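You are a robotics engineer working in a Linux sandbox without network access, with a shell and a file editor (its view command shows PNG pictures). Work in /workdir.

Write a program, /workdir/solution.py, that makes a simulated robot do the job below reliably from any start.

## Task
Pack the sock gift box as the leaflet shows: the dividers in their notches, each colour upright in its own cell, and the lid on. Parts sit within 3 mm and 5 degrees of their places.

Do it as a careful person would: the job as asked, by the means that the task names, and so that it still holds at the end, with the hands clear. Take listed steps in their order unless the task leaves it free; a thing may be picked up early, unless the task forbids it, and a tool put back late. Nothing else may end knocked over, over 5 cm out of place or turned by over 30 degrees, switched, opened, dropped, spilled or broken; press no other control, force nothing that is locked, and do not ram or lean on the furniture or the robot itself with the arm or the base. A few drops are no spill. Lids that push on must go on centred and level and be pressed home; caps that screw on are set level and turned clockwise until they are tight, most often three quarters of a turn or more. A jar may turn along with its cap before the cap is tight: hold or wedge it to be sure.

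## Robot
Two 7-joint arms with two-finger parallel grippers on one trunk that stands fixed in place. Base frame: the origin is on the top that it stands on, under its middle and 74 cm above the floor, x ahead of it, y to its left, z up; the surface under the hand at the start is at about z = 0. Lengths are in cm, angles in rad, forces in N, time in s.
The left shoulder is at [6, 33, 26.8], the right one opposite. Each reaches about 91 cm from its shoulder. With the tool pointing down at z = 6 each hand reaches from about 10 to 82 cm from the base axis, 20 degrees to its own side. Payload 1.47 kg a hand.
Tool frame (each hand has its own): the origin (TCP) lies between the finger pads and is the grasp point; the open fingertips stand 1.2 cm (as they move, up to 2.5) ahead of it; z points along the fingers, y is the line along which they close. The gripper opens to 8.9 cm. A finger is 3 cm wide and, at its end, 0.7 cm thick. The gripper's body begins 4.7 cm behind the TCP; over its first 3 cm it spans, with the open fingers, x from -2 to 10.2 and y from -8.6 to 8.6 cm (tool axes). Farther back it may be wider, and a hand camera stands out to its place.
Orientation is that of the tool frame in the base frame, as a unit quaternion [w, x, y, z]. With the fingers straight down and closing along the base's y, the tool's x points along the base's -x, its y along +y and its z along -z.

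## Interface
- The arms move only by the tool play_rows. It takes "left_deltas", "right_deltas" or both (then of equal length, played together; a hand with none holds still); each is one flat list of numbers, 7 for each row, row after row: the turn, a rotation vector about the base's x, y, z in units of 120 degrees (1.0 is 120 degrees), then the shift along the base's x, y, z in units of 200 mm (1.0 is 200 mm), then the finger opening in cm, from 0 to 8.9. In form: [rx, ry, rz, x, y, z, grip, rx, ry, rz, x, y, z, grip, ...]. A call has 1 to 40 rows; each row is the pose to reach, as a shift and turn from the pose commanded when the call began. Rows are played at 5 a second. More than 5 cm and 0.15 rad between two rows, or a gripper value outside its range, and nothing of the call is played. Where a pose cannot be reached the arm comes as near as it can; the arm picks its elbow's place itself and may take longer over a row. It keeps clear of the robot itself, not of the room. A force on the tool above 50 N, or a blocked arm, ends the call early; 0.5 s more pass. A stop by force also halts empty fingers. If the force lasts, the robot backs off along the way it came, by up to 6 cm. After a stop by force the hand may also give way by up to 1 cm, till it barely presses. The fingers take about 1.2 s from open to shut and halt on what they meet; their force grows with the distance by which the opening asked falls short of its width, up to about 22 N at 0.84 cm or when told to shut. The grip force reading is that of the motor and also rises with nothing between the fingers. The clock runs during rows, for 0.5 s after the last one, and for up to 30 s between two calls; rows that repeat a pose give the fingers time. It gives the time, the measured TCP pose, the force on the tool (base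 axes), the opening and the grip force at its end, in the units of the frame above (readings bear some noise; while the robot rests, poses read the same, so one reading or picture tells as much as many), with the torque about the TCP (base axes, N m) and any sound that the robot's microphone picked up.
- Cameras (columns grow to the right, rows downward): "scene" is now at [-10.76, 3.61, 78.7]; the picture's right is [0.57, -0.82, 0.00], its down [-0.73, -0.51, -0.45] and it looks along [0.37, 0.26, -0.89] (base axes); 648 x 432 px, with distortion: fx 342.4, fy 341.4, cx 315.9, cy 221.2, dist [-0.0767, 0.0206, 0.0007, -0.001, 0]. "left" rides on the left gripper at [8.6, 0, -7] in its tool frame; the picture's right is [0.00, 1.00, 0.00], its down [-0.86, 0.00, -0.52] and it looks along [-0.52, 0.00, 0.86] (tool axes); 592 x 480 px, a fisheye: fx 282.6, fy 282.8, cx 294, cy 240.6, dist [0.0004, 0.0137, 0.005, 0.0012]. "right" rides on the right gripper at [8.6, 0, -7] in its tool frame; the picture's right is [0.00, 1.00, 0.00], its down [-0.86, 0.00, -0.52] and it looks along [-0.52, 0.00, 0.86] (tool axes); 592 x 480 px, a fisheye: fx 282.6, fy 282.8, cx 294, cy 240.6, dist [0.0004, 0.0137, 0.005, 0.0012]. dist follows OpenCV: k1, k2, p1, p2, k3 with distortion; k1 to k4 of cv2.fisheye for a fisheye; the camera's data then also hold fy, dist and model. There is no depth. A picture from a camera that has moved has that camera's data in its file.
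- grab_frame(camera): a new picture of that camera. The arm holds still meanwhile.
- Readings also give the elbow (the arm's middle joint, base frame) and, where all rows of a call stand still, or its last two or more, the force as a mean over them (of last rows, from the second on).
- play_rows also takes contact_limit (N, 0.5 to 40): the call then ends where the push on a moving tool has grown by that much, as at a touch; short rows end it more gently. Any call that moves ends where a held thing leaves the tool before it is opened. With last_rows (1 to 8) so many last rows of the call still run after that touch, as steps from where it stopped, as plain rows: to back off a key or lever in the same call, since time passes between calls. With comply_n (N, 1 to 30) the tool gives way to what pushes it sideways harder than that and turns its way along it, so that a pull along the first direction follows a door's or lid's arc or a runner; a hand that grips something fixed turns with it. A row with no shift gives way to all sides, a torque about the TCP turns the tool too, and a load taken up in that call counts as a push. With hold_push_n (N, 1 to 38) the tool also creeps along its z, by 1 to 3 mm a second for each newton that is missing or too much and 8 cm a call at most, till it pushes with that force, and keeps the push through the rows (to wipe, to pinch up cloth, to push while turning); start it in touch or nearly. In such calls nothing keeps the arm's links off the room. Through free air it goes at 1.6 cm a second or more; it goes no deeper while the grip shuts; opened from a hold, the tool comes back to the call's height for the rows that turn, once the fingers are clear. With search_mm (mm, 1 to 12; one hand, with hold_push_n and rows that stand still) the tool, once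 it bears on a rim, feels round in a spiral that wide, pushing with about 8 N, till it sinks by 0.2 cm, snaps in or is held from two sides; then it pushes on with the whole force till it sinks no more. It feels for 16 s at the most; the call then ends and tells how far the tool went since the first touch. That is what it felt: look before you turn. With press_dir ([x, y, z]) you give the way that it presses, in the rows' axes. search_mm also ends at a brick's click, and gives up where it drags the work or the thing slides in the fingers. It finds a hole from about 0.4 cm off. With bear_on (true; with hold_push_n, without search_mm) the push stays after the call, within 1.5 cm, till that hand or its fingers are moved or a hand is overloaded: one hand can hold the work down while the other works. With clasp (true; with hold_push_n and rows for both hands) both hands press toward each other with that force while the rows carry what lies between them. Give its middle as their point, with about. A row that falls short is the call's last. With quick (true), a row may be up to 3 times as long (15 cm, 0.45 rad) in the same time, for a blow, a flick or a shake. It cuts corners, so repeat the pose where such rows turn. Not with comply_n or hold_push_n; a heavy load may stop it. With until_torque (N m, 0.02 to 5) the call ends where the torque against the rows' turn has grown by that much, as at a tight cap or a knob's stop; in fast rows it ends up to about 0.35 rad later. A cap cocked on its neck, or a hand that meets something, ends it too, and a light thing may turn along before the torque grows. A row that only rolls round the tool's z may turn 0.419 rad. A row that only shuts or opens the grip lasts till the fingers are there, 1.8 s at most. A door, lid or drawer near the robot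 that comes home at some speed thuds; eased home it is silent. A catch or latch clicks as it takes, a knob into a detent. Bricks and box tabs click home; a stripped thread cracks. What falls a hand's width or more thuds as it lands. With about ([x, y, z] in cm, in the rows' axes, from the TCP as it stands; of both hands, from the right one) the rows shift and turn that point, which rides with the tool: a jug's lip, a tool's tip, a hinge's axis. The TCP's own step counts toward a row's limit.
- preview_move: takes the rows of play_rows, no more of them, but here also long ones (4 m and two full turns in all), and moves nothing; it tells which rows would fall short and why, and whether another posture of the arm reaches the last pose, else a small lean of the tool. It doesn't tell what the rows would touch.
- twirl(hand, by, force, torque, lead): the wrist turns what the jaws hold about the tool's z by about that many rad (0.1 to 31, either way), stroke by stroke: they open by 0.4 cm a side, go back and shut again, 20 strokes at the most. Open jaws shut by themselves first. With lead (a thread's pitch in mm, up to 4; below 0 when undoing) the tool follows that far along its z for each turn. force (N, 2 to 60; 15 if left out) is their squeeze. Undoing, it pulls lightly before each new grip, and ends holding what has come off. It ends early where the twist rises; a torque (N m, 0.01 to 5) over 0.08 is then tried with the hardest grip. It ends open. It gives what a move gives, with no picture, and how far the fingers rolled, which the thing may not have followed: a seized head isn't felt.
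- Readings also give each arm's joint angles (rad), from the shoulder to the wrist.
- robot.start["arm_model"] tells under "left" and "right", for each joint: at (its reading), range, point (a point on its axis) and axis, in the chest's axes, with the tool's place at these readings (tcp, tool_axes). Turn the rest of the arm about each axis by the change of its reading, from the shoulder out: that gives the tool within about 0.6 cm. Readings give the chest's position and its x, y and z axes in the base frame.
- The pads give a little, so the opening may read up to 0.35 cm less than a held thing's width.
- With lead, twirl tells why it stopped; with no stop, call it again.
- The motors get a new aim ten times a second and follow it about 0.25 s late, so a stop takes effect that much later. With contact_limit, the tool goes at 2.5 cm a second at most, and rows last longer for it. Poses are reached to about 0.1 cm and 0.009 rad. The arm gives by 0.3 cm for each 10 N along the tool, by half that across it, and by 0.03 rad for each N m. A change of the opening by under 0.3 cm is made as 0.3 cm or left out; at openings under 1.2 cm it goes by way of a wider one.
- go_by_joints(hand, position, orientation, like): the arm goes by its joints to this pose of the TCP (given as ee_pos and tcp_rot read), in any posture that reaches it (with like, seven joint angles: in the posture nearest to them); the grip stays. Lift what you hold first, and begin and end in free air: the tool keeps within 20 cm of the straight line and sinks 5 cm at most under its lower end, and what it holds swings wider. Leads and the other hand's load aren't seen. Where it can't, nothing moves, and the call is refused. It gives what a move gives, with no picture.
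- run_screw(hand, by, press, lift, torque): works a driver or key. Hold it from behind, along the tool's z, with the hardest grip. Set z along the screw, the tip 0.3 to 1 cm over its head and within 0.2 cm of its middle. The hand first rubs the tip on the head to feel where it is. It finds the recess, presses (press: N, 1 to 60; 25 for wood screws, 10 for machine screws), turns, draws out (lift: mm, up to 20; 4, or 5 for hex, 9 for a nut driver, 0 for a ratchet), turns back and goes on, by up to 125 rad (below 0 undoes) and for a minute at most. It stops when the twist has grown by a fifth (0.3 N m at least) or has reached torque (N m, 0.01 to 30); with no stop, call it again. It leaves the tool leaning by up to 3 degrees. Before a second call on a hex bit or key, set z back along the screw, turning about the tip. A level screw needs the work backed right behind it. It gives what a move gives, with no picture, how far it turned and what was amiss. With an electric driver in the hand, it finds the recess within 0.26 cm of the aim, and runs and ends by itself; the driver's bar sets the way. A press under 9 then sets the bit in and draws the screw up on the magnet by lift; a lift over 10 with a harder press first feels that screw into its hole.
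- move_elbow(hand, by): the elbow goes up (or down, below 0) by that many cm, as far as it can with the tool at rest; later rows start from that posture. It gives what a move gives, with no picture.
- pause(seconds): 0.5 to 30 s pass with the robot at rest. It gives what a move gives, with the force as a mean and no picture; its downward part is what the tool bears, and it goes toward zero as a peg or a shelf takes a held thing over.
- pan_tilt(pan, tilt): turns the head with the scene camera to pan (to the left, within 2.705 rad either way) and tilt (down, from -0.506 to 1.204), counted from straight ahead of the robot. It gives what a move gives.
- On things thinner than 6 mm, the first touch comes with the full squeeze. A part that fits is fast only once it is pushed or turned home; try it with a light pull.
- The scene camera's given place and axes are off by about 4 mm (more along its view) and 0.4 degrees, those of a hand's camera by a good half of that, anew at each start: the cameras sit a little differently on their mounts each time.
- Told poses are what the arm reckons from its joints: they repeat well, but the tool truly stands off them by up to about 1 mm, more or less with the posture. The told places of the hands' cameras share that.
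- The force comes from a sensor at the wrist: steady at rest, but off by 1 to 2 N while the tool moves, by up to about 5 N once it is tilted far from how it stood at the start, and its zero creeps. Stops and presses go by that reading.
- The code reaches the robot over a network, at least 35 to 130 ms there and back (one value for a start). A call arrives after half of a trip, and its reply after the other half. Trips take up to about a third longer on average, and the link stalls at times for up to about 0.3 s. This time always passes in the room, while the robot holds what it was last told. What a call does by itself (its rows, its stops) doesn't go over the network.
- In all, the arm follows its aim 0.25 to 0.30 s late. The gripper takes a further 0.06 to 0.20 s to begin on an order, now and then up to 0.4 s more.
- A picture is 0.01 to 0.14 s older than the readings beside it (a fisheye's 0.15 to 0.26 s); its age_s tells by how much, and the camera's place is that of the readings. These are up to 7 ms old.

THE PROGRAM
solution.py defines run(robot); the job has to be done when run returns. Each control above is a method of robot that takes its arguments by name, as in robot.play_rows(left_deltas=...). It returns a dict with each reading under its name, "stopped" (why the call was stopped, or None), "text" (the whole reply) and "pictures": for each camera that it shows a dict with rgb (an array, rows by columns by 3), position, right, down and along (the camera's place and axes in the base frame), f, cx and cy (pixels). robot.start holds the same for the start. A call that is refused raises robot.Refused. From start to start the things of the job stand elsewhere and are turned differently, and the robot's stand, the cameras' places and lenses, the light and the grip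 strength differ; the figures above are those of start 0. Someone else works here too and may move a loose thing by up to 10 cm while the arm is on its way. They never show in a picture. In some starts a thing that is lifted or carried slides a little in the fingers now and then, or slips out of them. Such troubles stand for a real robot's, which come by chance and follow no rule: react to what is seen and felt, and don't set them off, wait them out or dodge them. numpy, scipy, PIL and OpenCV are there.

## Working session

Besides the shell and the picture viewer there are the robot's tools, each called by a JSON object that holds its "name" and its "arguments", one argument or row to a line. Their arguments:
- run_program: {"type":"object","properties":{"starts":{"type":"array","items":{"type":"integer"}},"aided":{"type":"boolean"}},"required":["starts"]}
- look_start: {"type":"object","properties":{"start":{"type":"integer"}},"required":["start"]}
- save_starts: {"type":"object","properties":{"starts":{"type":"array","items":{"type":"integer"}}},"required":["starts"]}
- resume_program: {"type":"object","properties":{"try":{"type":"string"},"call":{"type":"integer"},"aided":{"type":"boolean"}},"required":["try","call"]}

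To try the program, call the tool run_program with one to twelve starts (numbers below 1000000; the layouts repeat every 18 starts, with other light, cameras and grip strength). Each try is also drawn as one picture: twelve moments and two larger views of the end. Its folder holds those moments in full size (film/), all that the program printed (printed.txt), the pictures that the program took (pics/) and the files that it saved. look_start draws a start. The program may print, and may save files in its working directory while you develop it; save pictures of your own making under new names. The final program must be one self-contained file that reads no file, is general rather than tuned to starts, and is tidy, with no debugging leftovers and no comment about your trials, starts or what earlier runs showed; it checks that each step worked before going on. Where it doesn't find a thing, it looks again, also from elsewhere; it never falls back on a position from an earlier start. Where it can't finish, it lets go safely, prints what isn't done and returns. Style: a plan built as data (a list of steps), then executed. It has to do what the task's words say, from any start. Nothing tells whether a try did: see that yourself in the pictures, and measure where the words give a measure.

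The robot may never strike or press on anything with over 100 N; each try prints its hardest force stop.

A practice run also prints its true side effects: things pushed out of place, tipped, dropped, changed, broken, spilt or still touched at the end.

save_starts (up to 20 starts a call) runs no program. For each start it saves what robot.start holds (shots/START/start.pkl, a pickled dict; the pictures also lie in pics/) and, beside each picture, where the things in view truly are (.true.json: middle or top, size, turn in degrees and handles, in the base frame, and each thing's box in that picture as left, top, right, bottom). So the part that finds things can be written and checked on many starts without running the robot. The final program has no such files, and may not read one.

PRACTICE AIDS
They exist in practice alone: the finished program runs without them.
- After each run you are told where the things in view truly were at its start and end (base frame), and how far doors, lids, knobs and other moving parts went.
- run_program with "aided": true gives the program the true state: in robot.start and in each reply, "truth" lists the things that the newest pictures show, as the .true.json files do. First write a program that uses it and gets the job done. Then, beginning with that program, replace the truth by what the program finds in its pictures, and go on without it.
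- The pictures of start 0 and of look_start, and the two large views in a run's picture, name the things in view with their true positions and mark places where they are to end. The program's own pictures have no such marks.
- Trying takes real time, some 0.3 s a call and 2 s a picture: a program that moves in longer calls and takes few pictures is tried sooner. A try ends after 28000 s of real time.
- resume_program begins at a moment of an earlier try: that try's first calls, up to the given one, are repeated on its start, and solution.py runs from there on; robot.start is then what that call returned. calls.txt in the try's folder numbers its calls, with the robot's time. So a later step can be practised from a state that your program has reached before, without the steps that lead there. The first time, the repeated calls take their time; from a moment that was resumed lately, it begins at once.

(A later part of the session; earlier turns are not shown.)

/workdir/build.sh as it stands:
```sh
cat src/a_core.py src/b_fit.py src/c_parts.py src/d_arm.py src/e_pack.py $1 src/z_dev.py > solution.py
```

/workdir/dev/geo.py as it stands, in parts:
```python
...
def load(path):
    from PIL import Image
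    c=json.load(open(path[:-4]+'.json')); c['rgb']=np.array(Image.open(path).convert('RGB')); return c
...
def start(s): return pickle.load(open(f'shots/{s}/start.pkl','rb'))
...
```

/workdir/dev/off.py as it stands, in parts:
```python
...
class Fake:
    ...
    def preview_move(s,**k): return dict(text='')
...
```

{"name": "run_program", "arguments": {
  "starts": [100,101,102,103,104,105,106,107,108,109,110,111]
}}

```text
start 100: the program ran to its end; ended at 751 s after 366 calls; force stops 0; side effects: none; picture: runs/030_start100/film.png
truly, at the start (base frame, cm): sock box middle [26.2, 20.3, 2.2], turned -98.0 degrees; long divider middle [37.6, 52.2, 3.1], turned -66.0 degrees; short divider middle [28.3, 48.0, 3.1], turned -66.0 degrees; short divider middle [31.4, 49.4, 3.1], turned -66.0 degrees; short divider middle [34.5, 50.8, 3.1], turned -66.0 degrees; red sock roll middle [33.5, -16.0, 3.1], turned -91.0 degrees; orange sock roll middle [12.4, -12.4, 3.1], turned -42.0 degrees; yellow sock roll middle [43.1, -8.2, 3.1], turned -1.0 degrees; green sock roll middle [10.4, 3.4, 3.1], turned 72.0 degrees; white sock roll middle [26.7, 1.9, 3.1], turned 95.0 degrees; blue sock roll middle [42.6, 2.6, 3.1], turned 173.0 degrees; pink sock roll middle [22.3, -5.3, 3.1], turned 167.0 degrees; purple sock roll middle [30.3, -6.9, 3.1], turned -138.0 degrees; sock box lid middle [42.6, 20.8, 3.2], turned -90.0 degrees; slotted block middle [32.9, 50.1, 1.2], turned -66.0 degrees; leaflet middle [61.3, 21.7, 13.3], turned -88.0 degrees
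truly, at the end (base frame, cm): sock box middle [24.0, 20.3, 2.2], turned -99.0 degrees; long divider middle [24.0, 20.3, 2.3], turned 81.0 degrees; short divider middle [24.9, 26.1, 2.3], turned 171.0 degrees; short divider middle [24.0, 20.3, 2.3], turned 171.0 degrees; short divider middle [23.1, 14.6, 2.3], turned 172.0 degrees; red sock roll middle [28.3, 28.4, 3.5], turned -55.0 degrees; orange sock roll middle [27.3, 22.7, 3.5], turned -50.0 degrees; yellow sock roll middle [26.5, 17.0, 3.5], turned 35.0 degrees; green sock roll middle [25.6, 11.3, 3.5], turned 108.0 degrees; white sock roll middle [22.5, 29.4, 3.5], turned 117.0 degrees; blue sock roll middle [21.6, 23.6, 3.5], turned 164.0 degrees; pink sock roll middle [20.8, 17.8, 3.5], turned 174.0 degrees; purple sock roll middle [19.9, 12.2, 3.5], turned -117.0 degrees; sock box lid middle [24.0, 20.3, 6.2], turned -99.0 degrees; taped stock carton middle [58.0, -31.0, 6.5], turned -88.0 degrees; slotted block middle [33.1, 50.2, 1.2], turned -66.0 degrees
The box is packed and closed.

start 101: the program ran to its end; ended at 1039 s after 486 calls; force stops 0; side effects: none; picture: runs/030_start101/film.png
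truly, at the start (base frame, cm): sock box middle [22.2, 21.9, 2.2], turned -80.0 degrees; long divider middle [25.8, 50.7, 3.1], turned -105.0 degrees; short divider middle [16.0, 53.4, 3.1], turned -105.0 degrees; short divider middle [19.2, 52.5, 3.1], turned -105.0 degrees; short divider middle [22.5, 51.6, 3.1], turned -105.0 degrees; red sock roll middle [33.5, -15.6, 3.1], turned -114.0 degrees; orange sock roll middle [9.8, -2.6, 3.1], turned -10.0 degrees; yellow sock roll middle [46.2, 4.7, 3.1], turned -15.0 degrees; green sock roll middle [21.8, 3.0, 3.1], turned 28.0 degrees; white sock roll middle [30.4, 4.1, 3.1], turned 94.0 degrees; blue sock roll middle [45.7, 12.9, 3.1], turned 131.0 degrees; pink sock roll middle [19.0, -5.1, 3.1], turned 177.0 degrees; purple sock roll middle [35.6, -3.6, 3.1], turned -138.0 degrees; sock box lid middle [40.1, 30.6, 3.2], turned -92.0 degrees; taped stock carton middle [58.0, -31.0, 6.5], turned -88.0 degrees; slotted block middle [20.9, 52.1, 1.2], turned -105.0 degrees
truly, at the end (base frame, cm): sock box middle [23.7, 21.6, 2.2], turned -81.0 degrees; long divider middle [23.8, 21.6, 2.3], turned 99.0 degrees; short divider middle [22.9, 27.3, 2.3], turned -171.0 degrees; short divider middle [23.8, 21.6, 2.3], turned -171.0 degrees; short divider middle [24.6, 15.9, 2.3], turned -171.0 degrees; red sock roll middle [25.2, 30.7, 3.5], turned -75.0 degrees; orange sock roll middle [26.2, 25.0, 3.5], turned -45.0 degrees; yellow sock roll middle [27.1, 19.3, 3.5], turned -66.0 degrees; green sock roll middle [28.0, 13.6, 3.5], turned 21.0 degrees; white sock roll middle [19.5, 29.8, 3.5], turned 118.0 degrees; blue sock roll middle [20.5, 23.9, 3.5], turned -175.0 degrees; pink sock roll middle [21.3, 18.4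, 3.5], turned -175.0 degrees; purple sock roll middle [22.3, 12.6, 3.5], turned -114.0 degrees; sock box lid middle [23.7, 21.6, 6.2], turned -81.0 degrees; slotted block middle [20.9, 52.0, 1.2], turned -106.0 degrees; taped stock carton middle [58.0, -31.0, 6.5], turned -88.0 degrees
The box is packed and closed.

start 102: the program ran to its end; ended at 795 s after 478 calls; force stops 0; side effects: none; picture: runs/030_start102/film.png
truly, at the start (base frame, cm): sock box middle [24.5, 32.5, 2.2], turned -88.0 degrees; long divider middle [32.1, 60.3, 3.1], turned -77.0 degrees; short divider middle [22.2, 58.1, 3.1], turned -77.0 degrees; short divider middle [25.5, 58.8, 3.1], turned -77.0 degrees; short divider middle [28.8, 59.6, 3.1], turned -77.0 degrees; red sock roll middle [36.1, -6.6, 3.1], turned -122.0 degrees; orange sock roll middle [27.8, -6.3, 3.1], turned -74.0 degrees; yellow sock roll middle [46.1, 11.5, 3.1], turned 5.0 degrees; green sock roll middle [9.5, 20.8, 3.1], turned 82.0 degrees; white sock roll middle [24.7, 11.5, 3.1], turned 97.0 degrees; blue sock roll middle [37.7, 16.2, 3.1], turned 168.0 degrees; pink sock roll middle [16.0, 5.4, 3.1], turned -173.0 degrees; purple sock roll middle [37.6, 6.7, 3.1], turned -83.0 degrees; sock box lid middle [42.3, 34.0, 3.2], turned -90.0 degrees; leaflet middle [61.7, 32.3, 13.3], turned -92.0 degrees; taped stock carton middle [58.0, -21.0, 6.5], turned -88.0 degrees
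truly, at the end (base frame, cm): sock box middle [23.6, 32.2, 2.2], turned -89.0 degrees; long divider middle [23.7, 32.2, 2.3], turned -89.0 degrees; short divider middle [23.6, 32.2, 2.3], turned -179.0 degrees; short divider middle [23.5, 38.0, 2.3], turned -179.0 degrees; short divider middle [23.7, 26.4, 2.3], turned -179.0 degrees; red sock roll middle [26.5, 40.9, 3.5], turned -31.0 degrees; orange sock roll middle [26.5, 35.1, 3.5], turned -58.0 degrees; yellow sock roll middle [26.6, 29.3, 3.5], turned 49.0 degrees; green sock roll middle [26.7, 23.5, 3.5], turned 127.0 degrees; white sock roll middle [20.6, 40.9, 3.5], turned 172.0 degrees; blue sock roll middle [20.7, 35.1, 3.5], turned -163.0 degrees; pink sock roll middle [20.8, 29.3, 3.5], turned -172.0 degrees; purple sock roll middle [20.8, 23.5, 3.5], turned -68.0 degrees; sock box lid middle [23.6, 32.1, 6.2], turned -89.0 degrees; slotted block middle [27.2, 59.2, 1.2], turned -78.0 degrees; taped stock carton middle [58.0, -21.0, 6.5], turned -88.0 degrees
The box is packed and closed.

start 103: the program ran to its end; ended at 975 s after 490 calls; force stops 0; side effects: none; picture: runs/030_start103/film.png
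truly, at the start (base frame, cm): sock box middle [25.5, 28.3, 2.2], turned -84.0 degrees; long divider middle [33.7, 56.6, 3.1], turned -84.0 degrees; short divider middle [23.5, 55.6, 3.1], turned -84.0 degrees; short divider middle [26.9, 55.9, 3.1], turned -84.0 degrees; short divider middle [30.3, 56.3, 3.1], turned -84.0 degrees; red sock roll middle [33.8, -10.5, 3.1], turned -83.0 degrees; orange sock roll middle [22.6, -9.6, 3.1], turned -13.0 degrees; yellow sock roll middle [41.2, -3.0, 3.1], turned 0.0 degrees; green sock roll middle [15.7, 5.6, 3.1], turned 81.0 degrees; white sock roll middle [26.4, 7.3, 3.1], turned 80.0 degrees; blue sock roll middle [40.1, 9.5, 3.1], turned 150.0 degrees; pink sock roll middle [18.7, -1.6, 3.1], turned 169.0 degrees; purple sock roll middle [32.9, -2.8, 3.1], turned -105.0 degrees; sock box lid middle [43.7, 28.2, 3.2], turned -90.0 degrees; leaflet middle [61.7, 25.1, 13.3], turned -91.0 degrees; taped stock carton middle [58.0, -26.0, 6.5], turned -88.0 degrees
truly, at the end (base frame, cm): sock box middle [24.6, 29.0, 2.2], turned -85.0 degrees; long divider middle [24.6, 29.0, 2.3], turned -85.0 degrees; short divider middle [24.0, 34.8, 2.3], turned -175.0 degrees; short divider middle [24.6, 29.0, 2.3], turned -175.0 degrees; short divider middle [25.2, 23.2, 2.3], turned -174.0 degrees; red sock roll middle [33.7, -10.3, 3.1], turned -79.0 degrees; orange sock roll middle [22.6, -9.6, 3.1], turned -13.0 degrees; yellow sock roll middle [41.2, -3.0, 3.1], turned 0.0 degrees; green sock roll middle [15.7, 5.6, 3.1], turned 81.0 degrees; white sock roll middle [26.4, 7.3, 3.1], turned 80.0 degrees; blue sock roll middle [40.1, 9.5, 3.1], turned 150.0 degrees; pink sock roll middle [18.7, -1.6, 3.1], turned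 169.0 degrees; purple sock roll middle [32.9, -2.8, 3.1], turned -105.0 degrees; sock box lid middle [43.7, 28.2, 3.2], turned -90.0 degrees; slotted block middle [28.6, 56.1, 1.2], turned -84.0 degrees; taped stock carton middle [58.0, -26.0, 6.5], turned -88.0 degrees
Stopped: the red roll does not go in. Not done: stand the red roll in its cell; stand the orange roll in its cell; stand the yellow roll in its cell; stand the green roll in its cell; stand the white roll in its cell; stand the blue roll in its cell; stand the pink roll in its cell; stand the purple roll in its cell; check all rolls once more; put the lid on; take the hands clear.

start 104: the program ran to its end; ended at 914 s after 468 calls; force stops 0; side effects: none; picture: runs/030_start104/film.png
truly, at the start (base frame, cm): sock box middle [26.9, 30.0, 2.2], turned -88.0 degrees; long divider middle [26.5, 55.2, 3.1], turned -125.0 degrees; short divider middle [18.1, 61.0, 3.1], turned -125.0 degrees; short divider middle [20.9, 59.1, 3.1], turned -125.0 degrees; short divider middle [23.7, 57.1, 3.1], turned -125.0 degrees; red sock roll middle [35.8, -5.3, 3.1], turned -70.0 degrees; orange sock roll middle [20.7, -6.8, 3.1], turned -54.0 degrees; yellow sock roll middle [46.9, 7.2, 3.1], turned -18.0 degrees; green sock roll middle [10.8, 20.2, 3.1], turned 36.0 degrees; white sock roll middle [24.3, 11.3, 3.1], turned 95.0 degrees; blue sock roll middle [39.0, 8.6, 3.1], turned 137.0 degrees; pink sock roll middle [10.7, 3.8, 3.1], turned -174.0 degrees; purple sock roll middle [22.2, 4.3, 3.1], turned -84.0 degrees; sock box lid middle [42.5, 32.0, 3.2], turned -90.0 degrees; leaflet middle [60.7, 34.9, 13.3], turned -88.0 degrees; taped stock carton middle [58.0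, -21.0, 6.5], turned -88.0 degrees
truly, at the end (base frame, cm): sock box middle [26.0, 29.7, 2.2], turned -89.0 degrees; long divider middle [26.0, 29.7, 2.3], turned 91.0 degrees; short divider middle [25.9, 35.6, 2.3], turned -179.0 degrees; short divider middle [26.0, 29.8, 2.3], turned -179.0 degrees; short divider middle [26.1, 23.9, 2.3], turned -178.0 degrees; red sock roll middle [28.7, 38.5, 3.5], turned -24.0 degrees; orange sock roll middle [28.8, 32.7, 3.5], turned -53.0 degrees; yellow sock roll middle [29.0, 26.9, 3.5], turned 44.0 degrees; green sock roll middle [29.1, 21.1, 3.5], turned 82.0 degrees; white sock roll middle [23.0, 38.4, 3.5], turned 156.0 degrees; blue sock roll middle [23.0, 32.4, 3.5], turned -96.0 degrees; pink sock roll middle [23.2, 26.7, 3.5], turned 35.0 degrees; purple sock roll middle [23.3, 21.0, 3.5], turned -83.0 degrees; sock box lid middle [26.1, 29.7, 6.2], turned -89.0 degrees; slotted block middle [22.3, 58.1, 1.2], turned -125.0 degrees; taped stock carton middle [58.0, -21.0, 6.5], turned -88.0 degrees
The box is packed and closed.

start 105: the program ran to its end; ended at 782 s after 382 calls; force stops 0; side effects: none; picture: runs/030_start105/film.png
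truly, at the start (base frame, cm): sock box middle [23.7, 19.5, 2.2], turned -86.0 degrees; long divider middle [21.2, 46.4, 3.1], turned -98.0 degrees; short divider middle [11.1, 47.9, 3.1], turned -98.0 degrees; short divider middle [14.5, 47.4, 3.1], turned -98.0 degrees; short divider middle [17.8, 46.9, 3.1], turned -98.0 degrees; red sock roll middle [33.9, -14.6, 3.1], turned -61.0 degrees; orange sock roll middle [8.2, -5.9, 3.1], turned -19.0 degrees; yellow sock roll middle [38.2, -6.6, 3.1], turned 3.0 degrees; green sock roll middle [21.4, 1.6, 3.1], turned 57.0 degrees; white sock roll middle [29.7, 2.5, 3.1], turned 95.0 degrees; blue sock roll middle [38.6, 5.9, 3.1], turned 166.0 degrees; pink sock roll middle [22.1, -10.2, 3.1], turned -175.0 degrees; purple sock roll middle [30.3, -6.0, 3.1], turned -116.0 degrees; sock box lid middle [41.0, 23.2, 3.2], turned -90.0 degrees; leaflet middle [61.3, 20.2, 13.3], turned -89.0 degrees; slotted block middle [16.2, 47.2, 1.2], turned -98.0 degrees
truly, at the end (base frame, cm): sock box middle [23.1, 19.1, 2.2], turned -86.0 degrees; long divider middle [23.1, 19.1, 2.3], turned -86.0 degrees; short divider middle [22.8, 24.9, 2.3], turned -176.0 degrees; short divider middle [23.5, 13.3, 2.3], turned -176.0 degrees; short divider middle [23.1, 19.0, 2.3], turned -176.0 degrees; red sock roll middle [25.5, 28.0, 3.5], turned -27.0 degrees; orange sock roll middle [25.8, 22.2, 3.5], turned -46.0 degrees; yellow sock roll middle [26.2, 16.4, 3.5], turned 37.0 degrees; green sock roll middle [26.6, 10.6, 3.5], turned 61.0 degrees; white sock roll middle [19.7, 27.6, 3.5], turned 114.0 degrees; blue sock roll middle [20.0, 21.8, 3.5], turned -173.0 degrees; pink sock roll middle [20.4, 16.0, 3.5], turned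 -157.0 degrees; purple sock roll middle [20.7, 10.2, 3.5], turned -98.0 degrees; sock box lid middle [23.1, 19.0, 6.2], turned -87.0 degrees; slotted block middle [16.2, 47.2, 1.2], turned -98.0 degrees; taped stock carton middle [58.0, -31.0, 6.5], turned -88.0 degrees
The box is packed and closed.

start 106: the program ran to its end; ended at 758 s after 372 calls; force stops 0; side effects: none; picture: runs/030_start106/film.png
truly, at the start (base frame, cm): sock box middle [23.9, 20.1, 2.2], turned -91.0 degrees; long divider middle [27.1, 45.8, 3.1], turned -82.0 degrees; short divider middle [17.0, 44.4, 3.1], turned -82.0 degrees; short divider middle [20.4, 44.9, 3.1], turned -82.0 degrees; short divider middle [23.7, 45.4, 3.1], turned -82.0 degrees; red sock roll middle [32.9, -18.4, 3.1], turned -77.0 degrees; orange sock roll middle [13.2, -3.3, 3.1], turned -58.0 degrees; yellow sock roll middle [46.0, -7.0, 3.1], turned 30.0 degrees; green sock roll middle [8.9, 10.1, 3.1], turned 27.0 degrees; white sock roll middle [22.6, 2.5, 3.1], turned 117.0 degrees; blue sock roll middle [38.0, 1.5, 3.1], turned 145.0 degrees; pink sock roll middle [21.2, -7.4, 3.1], turned 161.0 degrees; purple sock roll middle [30.3, -8.1, 3.1], turned -118.0 degrees; sock box lid middle [41.2, 19.4, 3.2], turned -96.0 degrees; leaflet middle [61.1, 20.6, 13.3], turned -87.0 degrees; slotted block middle [22.0, 45.1, 1.2], turned -82.0 degrees
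truly, at the end (base frame, cm): sock box middle [22.5, 19.6, 2.2], turned -93.0 degrees; long divider middle [22.6, 19.6, 2.3], turned -93.0 degrees; short divider middle [22.9, 25.4, 2.3], turned 177.0 degrees; short divider middle [22.5, 19.6, 2.3], turned 177.0 degrees; short divider middle [22.2, 13.8, 2.3], turned 177.0 degrees; red sock roll middle [25.9, 28.0, 3.5], turned -36.0 degrees; orange sock roll middle [25.6, 22.3, 3.5], turned -1.0 degrees; yellow sock roll middle [25.2, 16.5, 3.5], turned 57.0 degrees; green sock roll middle [25.0, 10.8, 3.5], turned 23.0 degrees; white sock roll middle [20.1, 28.4, 3.5], turned 159.0 degrees; blue sock roll middle [19.7, 22.6, 3.5], turned 172.0 degrees; pink sock roll middle [19.4, 16.8, 3.5], turned 172.0 degrees; purple sock roll middle [19.1, 11.0, 3.5], turned -91.0 degrees; sock box lid middle [22.5, 19.6, 6.2], turned -93.0 degrees; slotted block middle [21.9, 45.1, 1.2], turned -83.0 degrees; taped stock carton middle [58.0, -31.0, 6.5], turned -88.0 degrees
The box is packed and closed.

start 107: the program ran to its end; ended at 1163 s after 540 calls; force stops 0; side effects: none; picture: runs/030_start107/film.png
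truly, at the start (base frame, cm): sock box middle [27.2, 18.9, 2.2], turned -89.0 degrees; long divider middle [35.8, 47.5, 3.1], turned -64.0 degrees; short divider middle [26.7, 42.9, 3.1], turned -64.0 degrees; short divider middle [29.7, 44.5, 3.1], turned -64.0 degrees; short divider middle [32.7, 46.0, 3.1], turned -64.0 degrees; red sock roll middle [30.3, -14.7, 3.1], turned -80.0 degrees; orange sock roll middle [13.0, -5.6, 3.1], turned -32.0 degrees; yellow sock roll middle [39.6, -7.0, 3.1], turned 3.0 degrees; green sock roll middle [16.0, 8.7, 3.1], turned 74.0 degrees; white sock roll middle [25.3, 1.6, 3.1], turned 84.0 degrees; blue sock roll middle [41.0, 0.5, 3.1], turned 174.0 degrees; pink sock roll middle [21.6, -9.0, 3.1], turned -172.0 degrees; purple sock roll middle [29.8, -7.0, 3.1], turned -118.0 degrees; sock box lid middle [42.5, 22.0, 3.2], turned -90.0 degrees; slotted block middle [31.2, 45.2, 1.2], turned -64.0 degrees; leaflet middle [60.7, 16.9, 13.3], turned -92.0 degrees
truly, at the end (base frame, cm): sock box middle [25.8, 19.1, 2.2], turned -89.0 degrees; long divider middle [25.8, 19.1, 2.3], turned -89.0 degrees; short divider middle [25.7, 24.9, 2.3], turned -179.0 degrees; short divider middle [25.9, 13.3, 2.3], turned -179.0 degrees; short divider middle [25.8, 19.1, 2.3], turned -179.0 degrees; red sock roll middle [28.6, 27.9, 3.5], turned -49.0 degrees; orange sock roll middle [28.7, 22.1, 3.5], turned -47.0 degrees; yellow sock roll middle [28.8, 16.2, 3.5], turned 35.0 degrees; green sock roll middle [28.8, 10.6, 3.5], turned 44.0 degrees; white sock roll middle [22.7, 27.7, 3.5], turned 100.0 degrees; blue sock roll middle [22.9, 21.8, 3.5], turned 85.0 degrees; pink sock roll middle [22.9, 16.2, 3.5], turned -156.0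 degrees; purple sock roll middle [23.0, 10.4, 3.5], turned -102.0 degrees; sock box lid middle [25.8, 19.1, 6.2], turned -89.0 degrees; taped stock carton middle [58.0, -31.0, 6.5], turned -88.0 degrees; slotted block middle [31.2, 45.2, 1.2], turned -63.0 degrees
The box is packed and closed.

start 108: the program ran to its end; ended at 771 s after 387 calls; force stops 0; side effects: none; picture: runs/030_start108/film.png
truly, at the start (base frame, cm): sock box middle [24.7, 30.0, 2.2], turned -92.0 degrees; long divider middle [22.4, 62.0, 3.1], turned -57.0 degrees; short divider middle [13.9, 56.4, 3.1], turned -57.0 degrees; short divider middle [16.7, 58.3, 3.1], turned -57.0 degrees; short divider middle [19.6, 60.1, 3.1], turned -57.0 degrees; red sock roll middle [33.8, -7.6, 3.1], turned -63.0 degrees; orange sock roll middle [18.1, -6.3, 3.1], turned -25.0 degrees; yellow sock roll middle [38.0, 1.1, 3.1], turned 19.0 degrees; green sock roll middle [11.6, 21.7, 3.1], turned 77.0 degrees; white sock roll middle [26.2, 11.9, 3.1], turned 93.0 degrees; blue sock roll middle [39.0, 12.3, 3.1], turned 144.0 degrees; pink sock roll middle [16.8, 4.1, 3.1], turned 166.0 degrees; purple sock roll middle [25.2, 3.9, 3.1], turned -109.0 degrees; sock box lid middle [40.7, 31.1, 3.2], turned -89.0 degrees; slotted block middle [18.1, 59.2, 1.2], turned -57.0 degrees; taped stock carton middle [58.0, -21.0, 6.5], turned -88.0 degrees
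truly, at the end (base frame, cm): sock box middle [23.8, 29.6, 2.2], turned -92.0 degrees; long divider middle [23.8, 29.6, 2.3], turned -92.0 degrees; short divider middle [24.1, 35.4, 2.3], turned 177.0 degrees; short divider middle [23.8, 29.6, 2.3], turned 178.0 degrees; short divider middle [23.6, 23.8, 2.3], turned 178.0 degrees; red sock roll middle [27.1, 38.2, 3.5], turned -35.0 degrees; orange sock roll middle [26.8, 32.4, 3.5], turned -13.0 degrees; yellow sock roll middle [26.6, 26.6, 3.5], turned 47.0 degrees; green sock roll middle [26.3, 20.8, 3.5], turned 140.0 degrees; white sock roll middle [21.3, 38.5, 3.5], turned 165.0 degrees; blue sock roll middle [21.1, 32.7, 3.5], turned 170.0 degrees; pink sock roll middle [20.7, 26.8, 3.5], turned 164.0 degrees; purple sock roll middle [20.5, 21.0, 3.5], turned -96.0 degrees; sock box lid middle [23.9, 29.6, 6.2], turned -93.0 degrees; slotted block middle [18.1, 59.2, 1.2], turned -57.0 degrees; taped stock carton middle [58.0, -21.0, 6.5], turned -88.0 degrees
The box is packed and closed.

start 109: the program ran to its end; ended at 816 s after 433 calls; force stops 0; side effects: none; picture: runs/030_start109/film.png
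truly, at the start (base frame, cm): sock box middle [26.8, 31.5, 2.2], turned -91.0 degrees; long divider middle [27.1, 57.1, 3.1], turned -115.0 degrees; short divider middle [17.9, 61.4, 3.1], turned -115.0 degrees; short divider middle [21.0, 60.0, 3.1], turned -115.0 degrees; short divider middle [24.1, 58.6, 3.1], turned -115.0 degrees; red sock roll middle [33.0, -8.9, 3.1], turned -94.0 degrees; orange sock roll middle [20.0, -5.8, 3.1], turned -44.0 degrees; yellow sock roll middle [38.2, -0.3, 3.1], turned -9.0 degrees; green sock roll middle [18.9, 12.7, 3.1], turned 27.0 degrees; white sock roll middle [30.0, 11.9, 3.1], turned 106.0 degrees; blue sock roll middle [46.9, 13.5, 3.1], turned 145.0 degrees; pink sock roll middle [10.8, 3.6, 3.1], turned -171.0 degrees; purple sock roll middle [28.7, 3.5, 3.1], turned -104.0 degrees; sock box lid middle [43.3, 34.2, 3.2], turned -97.0 degrees; slotted block middle [22.5, 59.3, 1.2], turned -115.0 degrees; taped stock carton middle [58.0, -21.0, 6.5], turned -88.0 degrees
truly, at the end (base frame, cm): sock box middle [25.6, 32.6, 2.2], turned -90.0 degrees; long divider middle [25.7, 32.6, 2.3], turned -90.0 degrees; short divider middle [25.7, 38.4, 2.3], turned 180.0 degrees; short divider middle [25.7, 32.5, 2.3], turned 180.0 degrees; short divider middle [25.7, 26.7, 2.3], turned 180.0 degrees; red sock roll middle [28.7, 41.3, 3.5], turned -34.0 degrees; orange sock roll middle [28.5, 35.5, 3.5], turned 16.0 degrees; yellow sock roll middle [28.5, 29.7, 3.5], turned 15.0 degrees; green sock roll middle [28.4, 23.9, 3.5], turned 26.0 degrees; white sock roll middle [22.9, 41.3, 3.5], turned -179.0 degrees; blue sock roll middle [22.7, 35.5, 3.5], turned 100.0 degrees; pink sock roll middle [22.7, 29.8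, 3.5], turned 129.0 degrees; purple sock roll middle [22.7, 24.0, 3.5], turned -89.0 degrees; sock box lid middle [25.7, 32.6, 6.2], turned -90.0 degrees; slotted block middle [22.4, 59.3, 1.2], turned -115.0 degrees; taped stock carton middle [58.0, -21.0, 6.5], turned -88.0 degrees
The box is packed and closed.

start 110: the program ran to its end; ended at 824 s after 432 calls; force stops 0; side effects: none; picture: runs/030_start110/film.png
truly, at the start (base frame, cm): sock box middle [22.9, 26.6, 2.2], turned -79.0 degrees; long divider middle [37.7, 56.5, 3.1], turned -90.0 degrees; short divider middle [27.5, 56.5, 3.1], turned -90.0 degrees; short divider middle [30.9, 56.5, 3.1], turned -90.0 degrees; short divider middle [34.3, 56.5, 3.1], turned -90.0 degrees; red sock roll middle [39.7, -10.8, 3.1], turned -104.0 degrees; orange sock roll middle [25.5, -13.0, 3.1], turned -80.0 degrees; yellow sock roll middle [40.3, -2.3, 3.1], turned 14.0 degrees; green sock roll middle [16.9, 8.9, 3.1], turned 74.0 degrees; white sock roll middle [30.4, 7.5, 3.1], turned 98.0 degrees; blue sock roll middle [38.8, 6.5, 3.1], turned 161.0 degrees; pink sock roll middle [11.8, -1.2, 3.1], turned -153.0 degrees; purple sock roll middle [23.6, -4.4, 3.1], turned -151.0 degrees; sock box lid middle [42.3, 26.2, 3.2], turned -93.0 degrees; leaflet middle [62.4, 25.0, 13.3], turned -90.0 degrees; slotted block middle [32.6, 56.5, 1.2], turned -90.0 degrees
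truly, at the end (base frame, cm): sock box middle [23.8, 27.3, 2.2], turned -80.0 degrees; long divider middle [23.9, 27.3, 2.3], turned -80.0 degrees; short divider middle [22.9, 33.1, 2.3], turned -170.0 degrees; short divider middle [23.9, 27.3, 2.3], turned -170.0 degrees; short divider middle [24.8, 21.6, 2.3], turned 10.0 degrees; red sock roll middle [25.2, 36.4, 3.5], turned 41.0 degrees; orange sock roll middle [26.2, 30.7, 3.5], turned -55.0 degrees; yellow sock roll middle [27.2, 25.0, 3.5], turned 39.0 degrees; green sock roll middle [28.2, 19.3, 3.5], turned 69.0 degrees; white sock roll middle [19.5, 35.3, 3.5], turned 154.0 degrees; blue sock roll middle [20.5, 29.7, 3.5], turned -174.0 degrees; pink sock roll middle [21.5, 23.9, 3.5], turned -173.0 degrees; purple sock roll middle [22.6, 18.2, 3.5], turned -141.0 degrees; sock box lid middle [23.8, 27.3, 6.2], turned -80.0 degrees; slotted block middle [32.6, 56.5, 1.2], turned -90.0 degrees; taped stock carton middle [58.0, -26.0, 6.5], turned -88.0 degrees
The box is packed and closed.

start 111: the program ran to its end; ended at 809 s after 389 calls; force stops 0; side effects: none; picture: runs/030_start111/film.png
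truly, at the start (base frame, cm): sock box middle [23.2, 15.5, 2.2], turned -95.0 degrees; long divider middle [35.4, 44.6, 3.1], turned -92.0 degrees; short divider middle [25.2, 44.9, 3.1], turned -92.0 degrees; short divider middle [28.6, 44.8, 3.1], turned -92.0 degrees; short divider middle [32.0, 44.7, 3.1], turned -92.0 degrees; red sock roll middle [37.0, -20.8, 3.1], turned -75.0 degrees; orange sock roll middle [9.0, -8.1, 3.1], turned -51.0 degrees; yellow sock roll middle [40.1, -12.4, 3.1], turned 22.0 degrees; green sock roll middle [21.1, -2.5, 3.1], turned 43.0 degrees; white sock roll middle [29.9, -1.4, 3.1], turned 96.0 degrees; blue sock roll middle [42.1, -1.3, 3.1], turned 170.0 degrees; pink sock roll middle [21.4, -12.9, 3.1], turned 169.0 degrees; purple sock roll middle [30.0, -12.8, 3.1], turned -115.0 degrees; sock box lid middle [40.4, 17.7, 3.2], turned -91.0 degrees; gift box middle [60.0, 66.0, 14.0], turned -82.0 degrees; slotted block middle [30.3, 44.7, 1.2], turned -92.0 degrees
truly, at the end (base frame, cm): sock box middle [22.0, 16.2, 2.2], turned -94.0 degrees; long divider middle [22.0, 16.2, 2.3], turned -94.0 degrees; short divider middle [22.5, 21.9, 2.3], turned 176.0 degrees; short divider middle [22.1, 16.2, 2.3], turned 175.0 degrees; short divider middle [21.5, 10.5, 2.3], turned 176.0 degrees; red sock roll middle [25.7, 24.7, 3.5], turned -49.0 degrees; orange sock roll middle [25.2, 18.9, 3.5], turned -71.0 degrees; yellow sock roll middle [24.7, 13.1, 3.5], turned 63.0 degrees; green sock roll middle [24.1, 7.4, 3.5], turned 39.0 degrees; white sock roll middle [19.9, 25.2, 3.5], turned 122.0 degrees; blue sock roll middle [19.4, 19.4, 3.5], turned 160.0 degrees; pink sock roll middle [19.0, 13.6, 3.5], turned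 -171.0 degrees; purple sock roll middle [18.5, 7.8, 3.5], turned -89.0 degrees; sock box lid middle [22.1, 16.2, 6.2], turned -94.0 degrees; taped stock carton middle [58.0, -36.0, 6.5], turned -88.0 degrees; slotted block middle [30.3, 44.7, 1.2], turned -92.0 degrees
The box is packed and closed.
```

```bash
cd /workdir && cp solution.py final_v1.py; ls runs/030_start103; cat dev/end.py; sed -n 108,175p runs/030_start103/calls.txt | cut -c1-200
```

```text
calls.txt
film
film.png
pics
printed.txt
solution.py
# judge the end state of runs from the last truth in the log
import sys,glob,pickle,numpy as np
for d in sorted(glob.glob('runs/'+sys.argv[1]+'*')):
    log=pickle.load(open(d+'/log.pkl','rb')); lean=[(i,k) for i,l in enumerate(log) if isinstance(l[2],dict) for k in l[2] if 'leant' in k or 'knock' in k]
    if lean: print(d,lean[:3])
108 245.1 s play_rows
109 245.2 s grab_frame
110 245.3 s grab_frame
111 246.9 s play_rows
112 251.1 s play_rows
113 252.7 s play_rows
114 254.3 s play_rows
115 255.7 s play_rows
116 256.9 s play_rows
117 260.3 s play_rows
118 261.5 s play_rows
119 263.2 s play_rows
120 264.8 s play_rows
121 266.8 s play_rows
122 266.9 s grab_frame
123 267.0 s grab_frame
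124 271.7 s play_rows
125 273.1 s go_by_joints
126 278.1 s play_rows
127 278.4 s preview_move
128 278.5 s preview_move
129 281.1 s play_rows
130 284.5 s play_rows
131 290.1 s play_rows
132 290.2 s grab_frame
133 292.9 s play_rows
134 294.9 s play_rows
135 295.0 s grab_frame
136 296.8 s play_rows
137 299.6 s play_rows
138 303.8 s play_rows
139 307.0 s play_rows
140 307.1 s grab_frame
141 307.3 s grab_frame
142 308.9 s play_rows
143 313.1 s play_rows
144 314.8 s play_rows
145 316.8 s play_rows
146 317.9 s play_rows
147 321.5 s play_rows
148 322.7 s play_rows
149 324.4 s play_rows
150 325.8 s play_rows
151 327.8 s play_rows
152 327.9 s grab_frame
153 328.0 s grab_frame
154 332.2 s play_rows
155 333.5 s go_by_joints
156 339.1 s play_rows
157 339.1 s grab_frame
158 340.5 s preview_move
159 340.6 s preview_move
160 340.7 s preview_move
161 340.8 s preview_move
162 340.9 s preview_move
163 341.0 s preview_move
164 345.6 s play_rows
165 348.6 s play_rows
166 348.7 s grab_frame
167 351.7 s play_rows
168 353.7 s play_rows
169 353.8 s grab_frame
170 355.7 s play_rows
171 358.5 s play_rows
172 363.5 s play_rows
173 365.1 s play_rows
174 365.2 s grab_frame
175 367.7 s play_rows
```

```bash
cd /workdir && sh build.sh
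```

```text
(no output)
```

{"name": "run_program", "arguments": {
  "starts": [103],
  "aided": true
}}

```text
start 103: the program ran to its end; ended at 812 s after 424 calls; force stops 0; side effects: none; picture: runs/031_start103/film.png
truly, at the start (base frame, cm): sock box middle [25.5, 28.3, 2.2], turned -84.0 degrees; long divider middle [33.7, 56.6, 3.1], turned -84.0 degrees; short divider middle [23.5, 55.6, 3.1], turned -84.0 degrees; short divider middle [26.9, 55.9, 3.1], turned -84.0 degrees; short divider middle [30.3, 56.3, 3.1], turned -84.0 degrees; red sock roll middle [33.8, -10.5, 3.1], turned -83.0 degrees; orange sock roll middle [22.6, -9.6, 3.1], turned -13.0 degrees; yellow sock roll middle [41.2, -3.0, 3.1], turned 0.0 degrees; green sock roll middle [15.7, 5.6, 3.1], turned 81.0 degrees; white sock roll middle [26.4, 7.3, 3.1], turned 80.0 degrees; blue sock roll middle [40.1, 9.5, 3.1], turned 150.0 degrees; pink sock roll middle [18.7, -1.6, 3.1], turned 169.0 degrees; purple sock roll middle [32.9, -2.8, 3.1], turned -105.0 degrees; sock box lid middle [43.7, 28.2, 3.2], turned -90.0 degrees; leaflet middle [61.7, 25.1, 13.3], turned -91.0 degrees; taped stock carton middle [58.0, -26.0, 6.5], turned -88.0 degrees
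truly, at the end (base frame, cm): sock box middle [24.6, 28.7, 2.2], turned -86.0 degrees; long divider middle [24.6, 28.7, 2.3], turned -86.0 degrees; short divider middle [24.2, 34.5, 2.3], turned -176.0 degrees; short divider middle [24.6, 28.7, 2.3], turned -176.0 degrees; short divider middle [25.0, 22.9, 2.3], turned -176.0 degrees; red sock roll middle [26.9, 37.6, 3.5], turned -49.0 degrees; orange sock roll middle [27.3, 31.8, 3.5], turned 6.0 degrees; yellow sock roll middle [27.7, 26.0, 3.5], turned 34.0 degrees; green sock roll middle [28.2, 20.2, 3.5], turned 69.0 degrees; white sock roll middle [21.0, 37.2, 3.5], turned 144.0 degrees; blue sock roll middle [21.4, 31.4, 3.5], turned 169.0 degrees; pink sock roll middle [21.9, 25.6, 3.5], turned 173.0 degrees; purple sock roll middle [22.3, 19.8, 3.5], turned -86.0 degrees; sock box lid middle [24.6, 28.7, 6.2], turned -86.0 degrees; slotted block middle [28.8, 56.1, 1.2], turned -84.0 degrees; taped stock carton middle [58.0, -26.0, 6.5], turned -88.0 degrees
The box is packed and closed.
cpu 33
```

```bash
cd /workdir && sed -n '/red roll/,$p' runs/031_start103/notes.txt | head -40 | cut -c1-150
```

```text
212 red roll right cost 3.5  after 3
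215     spiral 0.78 red [ 0.94 -0.23 -0.64]
218     spiral 0.74 red [ 0.95 -0.22 -0.85]
223     match 0.86
223   in hand [-0.04 -0.   -0.03] -0.5 err [-0.07 -0.04 -0.06] tilt 0 vs 0.7
229     spiral 0.8 red [ 0.93 -0.22 -0.63]
229   check (([ 0.03, -0.02,  0.  ]), 'err [ 0.02 -0.08  0.  ] tilt 0 vs 0.0')
243 orange roll right cost 1.8  after 10
246     spiral 0.81 orange [ 0.41  0.5  -0.36]
249     spiral 0.83 orange [ 0.39  0.37 -0.58]
254     match 0.91
254   in hand [0.01 0.   0.07] -0.1 err [-0.04 -0.01 -0.1 ] tilt 0 vs 0.1
260     spiral 0.81 orange [ 0.43  0.54 -0.28]
260   check (([0., 0., 0.]), 'err [-0.05 -0.02  0.  ] tilt 0 vs 0.0')
264 yellow roll right cost 1.1  
267     spiral 0.83 yellow [-0.07  0.81 -0.23]
270     spiral 0.83 yellow [-0.08  0.69 -0.4 ]
275     match 0.88
275   in hand [-0.01  0.    0.04] -0.1 err [-0.02  0.01  0.05] tilt 0 vs 0.1
281     spiral 0.81 yellow [-0.06  0.83 -0.09]
281   check (([-0.02, -0.02,  0.  ]), 'err [-0.07  0.    0.  ] tilt 0 vs 0.0')
285 green roll right cost 1.1  
288     spiral 0.82 green [-0.74  0.25 -0.46]
291     spiral 0.8 green [-0.67  0.2  -0.76]
296     match 0.87
296   in hand [0.01 0.   0.01] 0.1 err [-0.05  0.05  0.02] tilt 0 vs 0.1
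302     spiral 0.78 green [-0.75  0.28 -0.4 ]
302   check (([0.03, 0.05, 0.  ]), 'err [-0.03 -0.02  0.  ] tilt 0 vs 0.0')
311 white roll left cost 2.0  after 4
314     spiral 0.86 white [-0.19 -0.16  0.16]
317     spiral 0.84 white [-0.2  -0.16 -0.1 ]
322     match 0.91
322   in hand [-0.08 -0.    0.04] -0.2 err [-0.04  0.01 -0.02] tilt 0 vs 0.4
328     spiral 0.84 white [-0.19 -0.16  0.24]
328   check (([-0.  , -0.02,  0.  ]), 'err [ 0.04 -0.03  0.  ] tilt 0 vs 0.0')
333 blue roll right cost 2.0  
336     spiral 0.81 blue [-0.57 -0.78 -0.61]
339     spiral 0.8 blue [-0.49 -0.74 -0.85]
344     match 0.96
344   in hand [ 0.  0. -0.] -0.4 err [ 0.02 -0.02  0.02] tilt 0 vs 0.5
```

```bash
cd /workdir && sed -n 175,232p runs/030_start103/calls.txt | awk '{printf "%s:%.1f%s ", $1, $2-p, ($4=="play_rows"?"":substr($4,1,4)); p=$2}'; echo; python - <<'E'
import json,glob,cv2,numpy as np
fs=sorted(glob.glob('runs/030_start103/pics/*_right.json'))
fs=[f for f in fs if 172<int(f.split('/')[-1][:3])<215]
for f in fs:
    j=json.load(open(f)); print(f[-14:],np.round(j['position'],2),np.round(j['along'],3))
cv2.imwrite('out/z.png',np.hstack([cv2.imread(f.replace('json','png')) for f in fs[:2]]))
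E
```

```text
175:367.7 176:1.9 177:2.8 178:0.1grab 179:2.7 180:1.9 181:2.8 182:0.0grab 183:2.8 184:1.9 185:2.8 186:0.1grab 187:2.7 188:1.9 189:2.8 190:0.0grab 191:2.9 192:1.9 193:2.1paus 194:1.2 195:1.1 196:5.1 197:3.1 198:3.6 199:1.4 200:1.6 201:2.2 202:1.6 203:3.4 204:0.1prev 205:6.2 206:2.6 207:0.1grab 208:0.1prev 209:5.0 210:0.1grab 211:0.1prev 212:5.1 213:0.0grab 214:3.9 215:0.6prev 216:0.1prev 217:0.1prev 218:0.1prev 219:0.1prev 220:0.0prev 221:4.7 222:3.0 223:0.0grab 224:2.8 225:2.2 226:0.0grab 227:2.0 228:2.8 229:5.0 230:1.6 231:0.0grab 232:2.7 
185_right.json [39.88 12.49 23.02] [-0.519 -0.003 -0.855]
198_right.json [37.39 -5.15 21.39] [-0.198 -0.201 -0.959]
201_right.json [38.27 -6.03 15.48] [-0.2   -0.195 -0.96 ]
207_right.json [27.32 44.94 22.92] [-0.047 -0.274 -0.961]
211_right.json [27.41 45.08 22.95] [-0.047 -0.274 -0.961]
```

View /workdir/out/z.png

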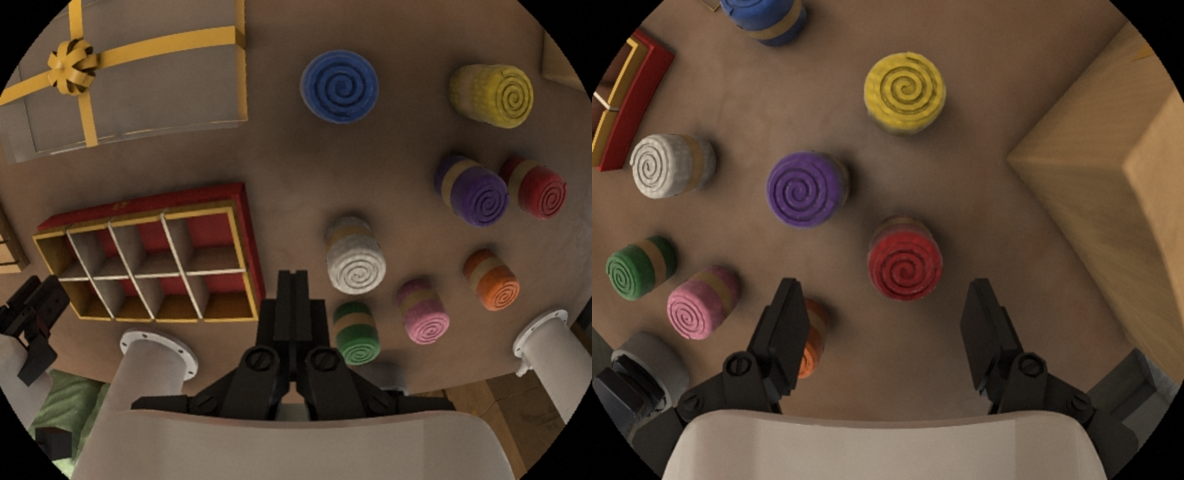

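```bash
cd /workdir && cat > solution.py <<'E'
import numpy as np
def run(robot):
    print(robot.start['right_ee_pos'], robot.start['right_tcp_rot'], robot.start['right_joint angles'])
    rows=[[0,0,0,0,0,-0.18*k/20,0] for k in range(1,28)]
    print(robot.preview_move(right_deltas=np.ravel(rows).tolist())['text'])
    r=robot.play_rows(right_deltas=np.ravel(rows).tolist(),contact_limit=5)
    print(r['text'][:900])
    robot.grab_frame(camera='right')
E
```

```text
(no output)
```

{"name": "resume_program", "arguments": {
  "try": "030_start103",
  "call": 175,
  "aided": true
}}

```text
start 103: the program ran to its end; ended at 370 s after 3 calls; force stops 0; side effects: wj red socks is still touched; picture: runs/032_start103/film.png
truly, at the start (base frame, cm): sock box middle [25.5, 28.3, 2.2], turned -84.0 degrees; long divider middle [33.7, 56.6, 3.1], turned -84.0 degrees; short divider middle [23.5, 55.6, 3.1], turned -84.0 degrees; short divider middle [26.9, 55.9, 3.1], turned -84.0 degrees; short divider middle [30.3, 56.3, 3.1], turned -84.0 degrees; red sock roll middle [33.8, -10.5, 3.1], turned -83.0 degrees; orange sock roll middle [22.6, -9.6, 3.1], turned -13.0 degrees; yellow sock roll middle [41.2, -3.0, 3.1], turned 0.0 degrees; green sock roll middle [15.7, 5.6, 3.1], turned 81.0 degrees; white sock roll middle [26.4, 7.3, 3.1], turned 80.0 degrees; blue sock roll middle [40.1, 9.5, 3.1], turned 150.0 degrees; pink sock roll middle [18.7, -1.6, 3.1], turned 169.0 degrees; purple sock roll middle [32.9, -2.8, 3.1], turned -105.0 degrees; sock box lid middle [43.7, 28.2, 3.2], turned -90.0 degrees; leaflet middle [61.7, 25.1, 13.3], turned -91.0 degrees; taped stock carton middle [58.0, -26.0, 6.5], turned -88.0 degrees
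truly, at the end (base frame, cm): sock box middle [24.4, 28.3, 2.2], turned -85.0 degrees; long divider middle [24.5, 28.3, 2.3], turned -85.0 degrees; short divider middle [23.9, 34.1, 2.3], turned -175.0 degrees; short divider middle [24.5, 28.3, 2.3], turned -175.0 degrees; short divider middle [25.1, 22.5, 2.3], turned -174.0 degrees; red sock roll middle [26.5, 38.8, 7.5], turned -48.0 degrees; orange sock roll middle [22.6, -9.6, 3.1], turned -13.0 degrees; yellow sock roll middle [41.2, -3.0, 3.1], turned 0.0 degrees; green sock roll middle [15.7, 5.6, 3.1], turned 81.0 degrees; white sock roll middle [26.4, 7.3, 3.1], turned 80.0 degrees; blue sock roll middle [40.1, 9.5, 3.1], turned 150.0 degrees; pink sock roll middle [18.7, -1.6, 3.1], turned 169.0 degrees; purple sock roll middle [32.9, -2.8, 3.1], turned -105.0 degrees; sock box lid middle [43.7, 28.2, 3.2], turned -90.0 degrees; slotted block middle [28.6, 56.1, 1.2], turned -84.0 degrees; leaflet middle [61.7, 25.1, 13.3], turned -91.0 degrees
[26.29, 38.75, 11.36] [-0.084, 0.756, 0.641, 0.1] [1.068, 0.955, 0.389, 1.072, -0.351, 0.911, 0.035]
every row is in reach
time: 369.7
left_ee_pos: [11.2, 62.55, 21.96]
left_tcp_rot: [0.0, -0.462, 0.887, 0.002]
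left_contact_force: [0.1, 0.3, -0.5]
left_moment: [-0.04, 0.04, 0.0]
left_grip_width: 2.0
left_finger_force: 0.0
left_joint angles: [0.216, -0.442, -1.285, 2.155, 2.676, -1.161, 0.117]
left_elbow: [-3.8, 40.3, 53.91]
right_ee_pos: [26.38, 38.72, 10.88]
right_tcp_rot: [-0.084, 0.756, 0.641, 0.1]
right_contact_force: [-0.7, 0.3, 1.7]
right_moment: [-0.14, -0.1, -0.03]
right_grip_width: 4.75
right_finger_force: 26.7
right_joint angles: [1.066, 0.962, 0.386, 1.075, -0.353, 0.902, 0.035]
right_elbow: [17.2, -8.61, 39.59]
right joints allow a turn about the tool's z of: [3.316, -3.316]
chest position: [-0.01, 0.01, 26.8]
chest axes: [[1.0, 0.0, 0.0], [0.0, 1.0, 0.0], [0.0, 0.0, 1.0]]
head pan, tilt: [0.4, 1.098]
stopped in row 7 (right hand): the force on the tool changed by as much as was asked; the comman
```

```bash
cd /workdir && sh build.sh; cat dev/lib.py; ls runs/030_start103/pics | grep png | tr '\n' ' ' | cut -c1-1500; cat runs/030_start103/pics/185_right.json | head -c 600
```

```text
import sys; sys.path.insert(0,'dev')
import geo,os,time,collections
exec(open(os.environ.get('SOL','solution.py')).read())
np.set_printoptions(precision=3,suppress=True,linewidth=220)
class Run:
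    def __init__(s,n):
        s.log,s.F=geo.runlog(n); s.eyes={c:Eye() for c in('left','right','scene')}; s.dir=geo.rundir(n)
        if os.path.exists(s.dir+'/eyes.pkl'):
            for c,(m,t) in geo.pickle.load(open(s.dir+'/eyes.pkl','rb')).items(): s.eyes[c].mount,s.eyes[c].table=m,t
        else:
            for c in s.eyes: View(geo.load(s.dir+f'/pics/000_{c}.png'),s.eyes[c])
    def reading(s,i):
        while not(isinstance(s.log[i][2],dict) and 'left_ee_pos' in s.log[i][2]): i-=1
        return s.log[i][2]
    def cam(s,i): return s.log[i][1]['camera']
    def tool(s,i,h=None):
        h=h or s.cam(i); r=s.reading(i); return pose(r[h+'_ee_pos'],Rotation.from_quat(r[h+'_tcp_rot'],scalar_first=True).as_rotvec())
    def view(s,i):
        c=s.cam(i); p=geo.load(s.F[i])
        return View(p,s.eyes[c],[] if c=='scene' else [place(s.tool(i),q) for q in finger_pieces(s.reading(i)[c+'_grip_width'])])
    def truth(s,i,name): return [t for t in s.log[i][2].get('truth',[]) if name==t['name'] or name+' sock roll'==t['name']]
def fr(t,z=None): return flat(*t['centre'][:2],t['foot_top_z'][0] if z is None else z,np.radians(t['yaw']))
def draw(v,pts_cols,box=None,k=3,gamma=.8):
    x0,y0,x1,y1=box or (0,0,*v.rgb.shape[1::-1])
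    im=cv2.resize((255*(v.lens['rgb'][y0:y1,x0:x1]/255.)**gamma).astype(np.uint8),None,fx=k,fy=k,interpolation=cv2.INTER_CUBIC)
    for P,c in pts_cols:
        if P.shape[-1]==3: P=v.project(P)
        for p in P.reshape(-1,2): cv2.circle(im,tuple(int(a) for a in np.round((p-[x0,y0]+.5)*k-.5)),1,c,-1)
    return im
000_left.png 000_right.png 000_scene.png 008_scene.png 011_right.png 013_right.png 016_right.png 018_right.png 025_left.png 027_left.png 030_left.png 032_left.png 035_scene.png 037_left.png 047_left.png 051_left.png 057_left.png 058_right.png 061_left.png 062_right.png 077_left.png 079_right.png 091_left.png 095_left.png 101_left.png 102_right.png 115_left.png 116_right.png 127_left.png 130_left.png 136_left.png 137_right.png 150_left.png 151_right.png 162_left.png 165_left.png 171_left.png 172_right.png 184_left.png 185_right.png 189_scene.png 198_right.png 201_right.png 207_right.png 211_right.png 216_right.png 220_right.png 224_right.png 243_right.png 246_right.png 249_right.png 260_right.png 263_right.png 269_right.png 273_right.png 277_right.png 281_right.png 286_right.png 304_right.png 307_right.png 310_right.png 322_right.png 325_right.png 330_right.png 335_right.png 339_right.png 343_right.png 347_right.png 366_right.png 369_right.png 372_right.png 382_right.png 385_right.png 391_right.png 395_right.png 399_right.png 403_right.png 407_right.png 425_right.png 429_right.png 432_right.png 442_right.png 445_right.png 450_right.png 455_right.png 459_right.png 463_right.png 467_right.png 485_right.png 488_right.png 491_right.png 502_right.png 506_right.png 511_right.png 515_right.png 519_right.png 523_right.png 527_right.png 
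{"position": [39.88, 12.49, 23.02], "right": [-0.0042, -1.0, 0.0059], "down": [-0.8546, 0.0068, 0.5192], "along": [-0.5192, -0.0028, -0.8546], "f": 282.6, "cx": 294.0, "cy": 240.6, "fy": 282.8, "dist": [0.0004, 0.0137, 0.005, 0.0012], "model": "fisheye", "age_s": 0.214}
```

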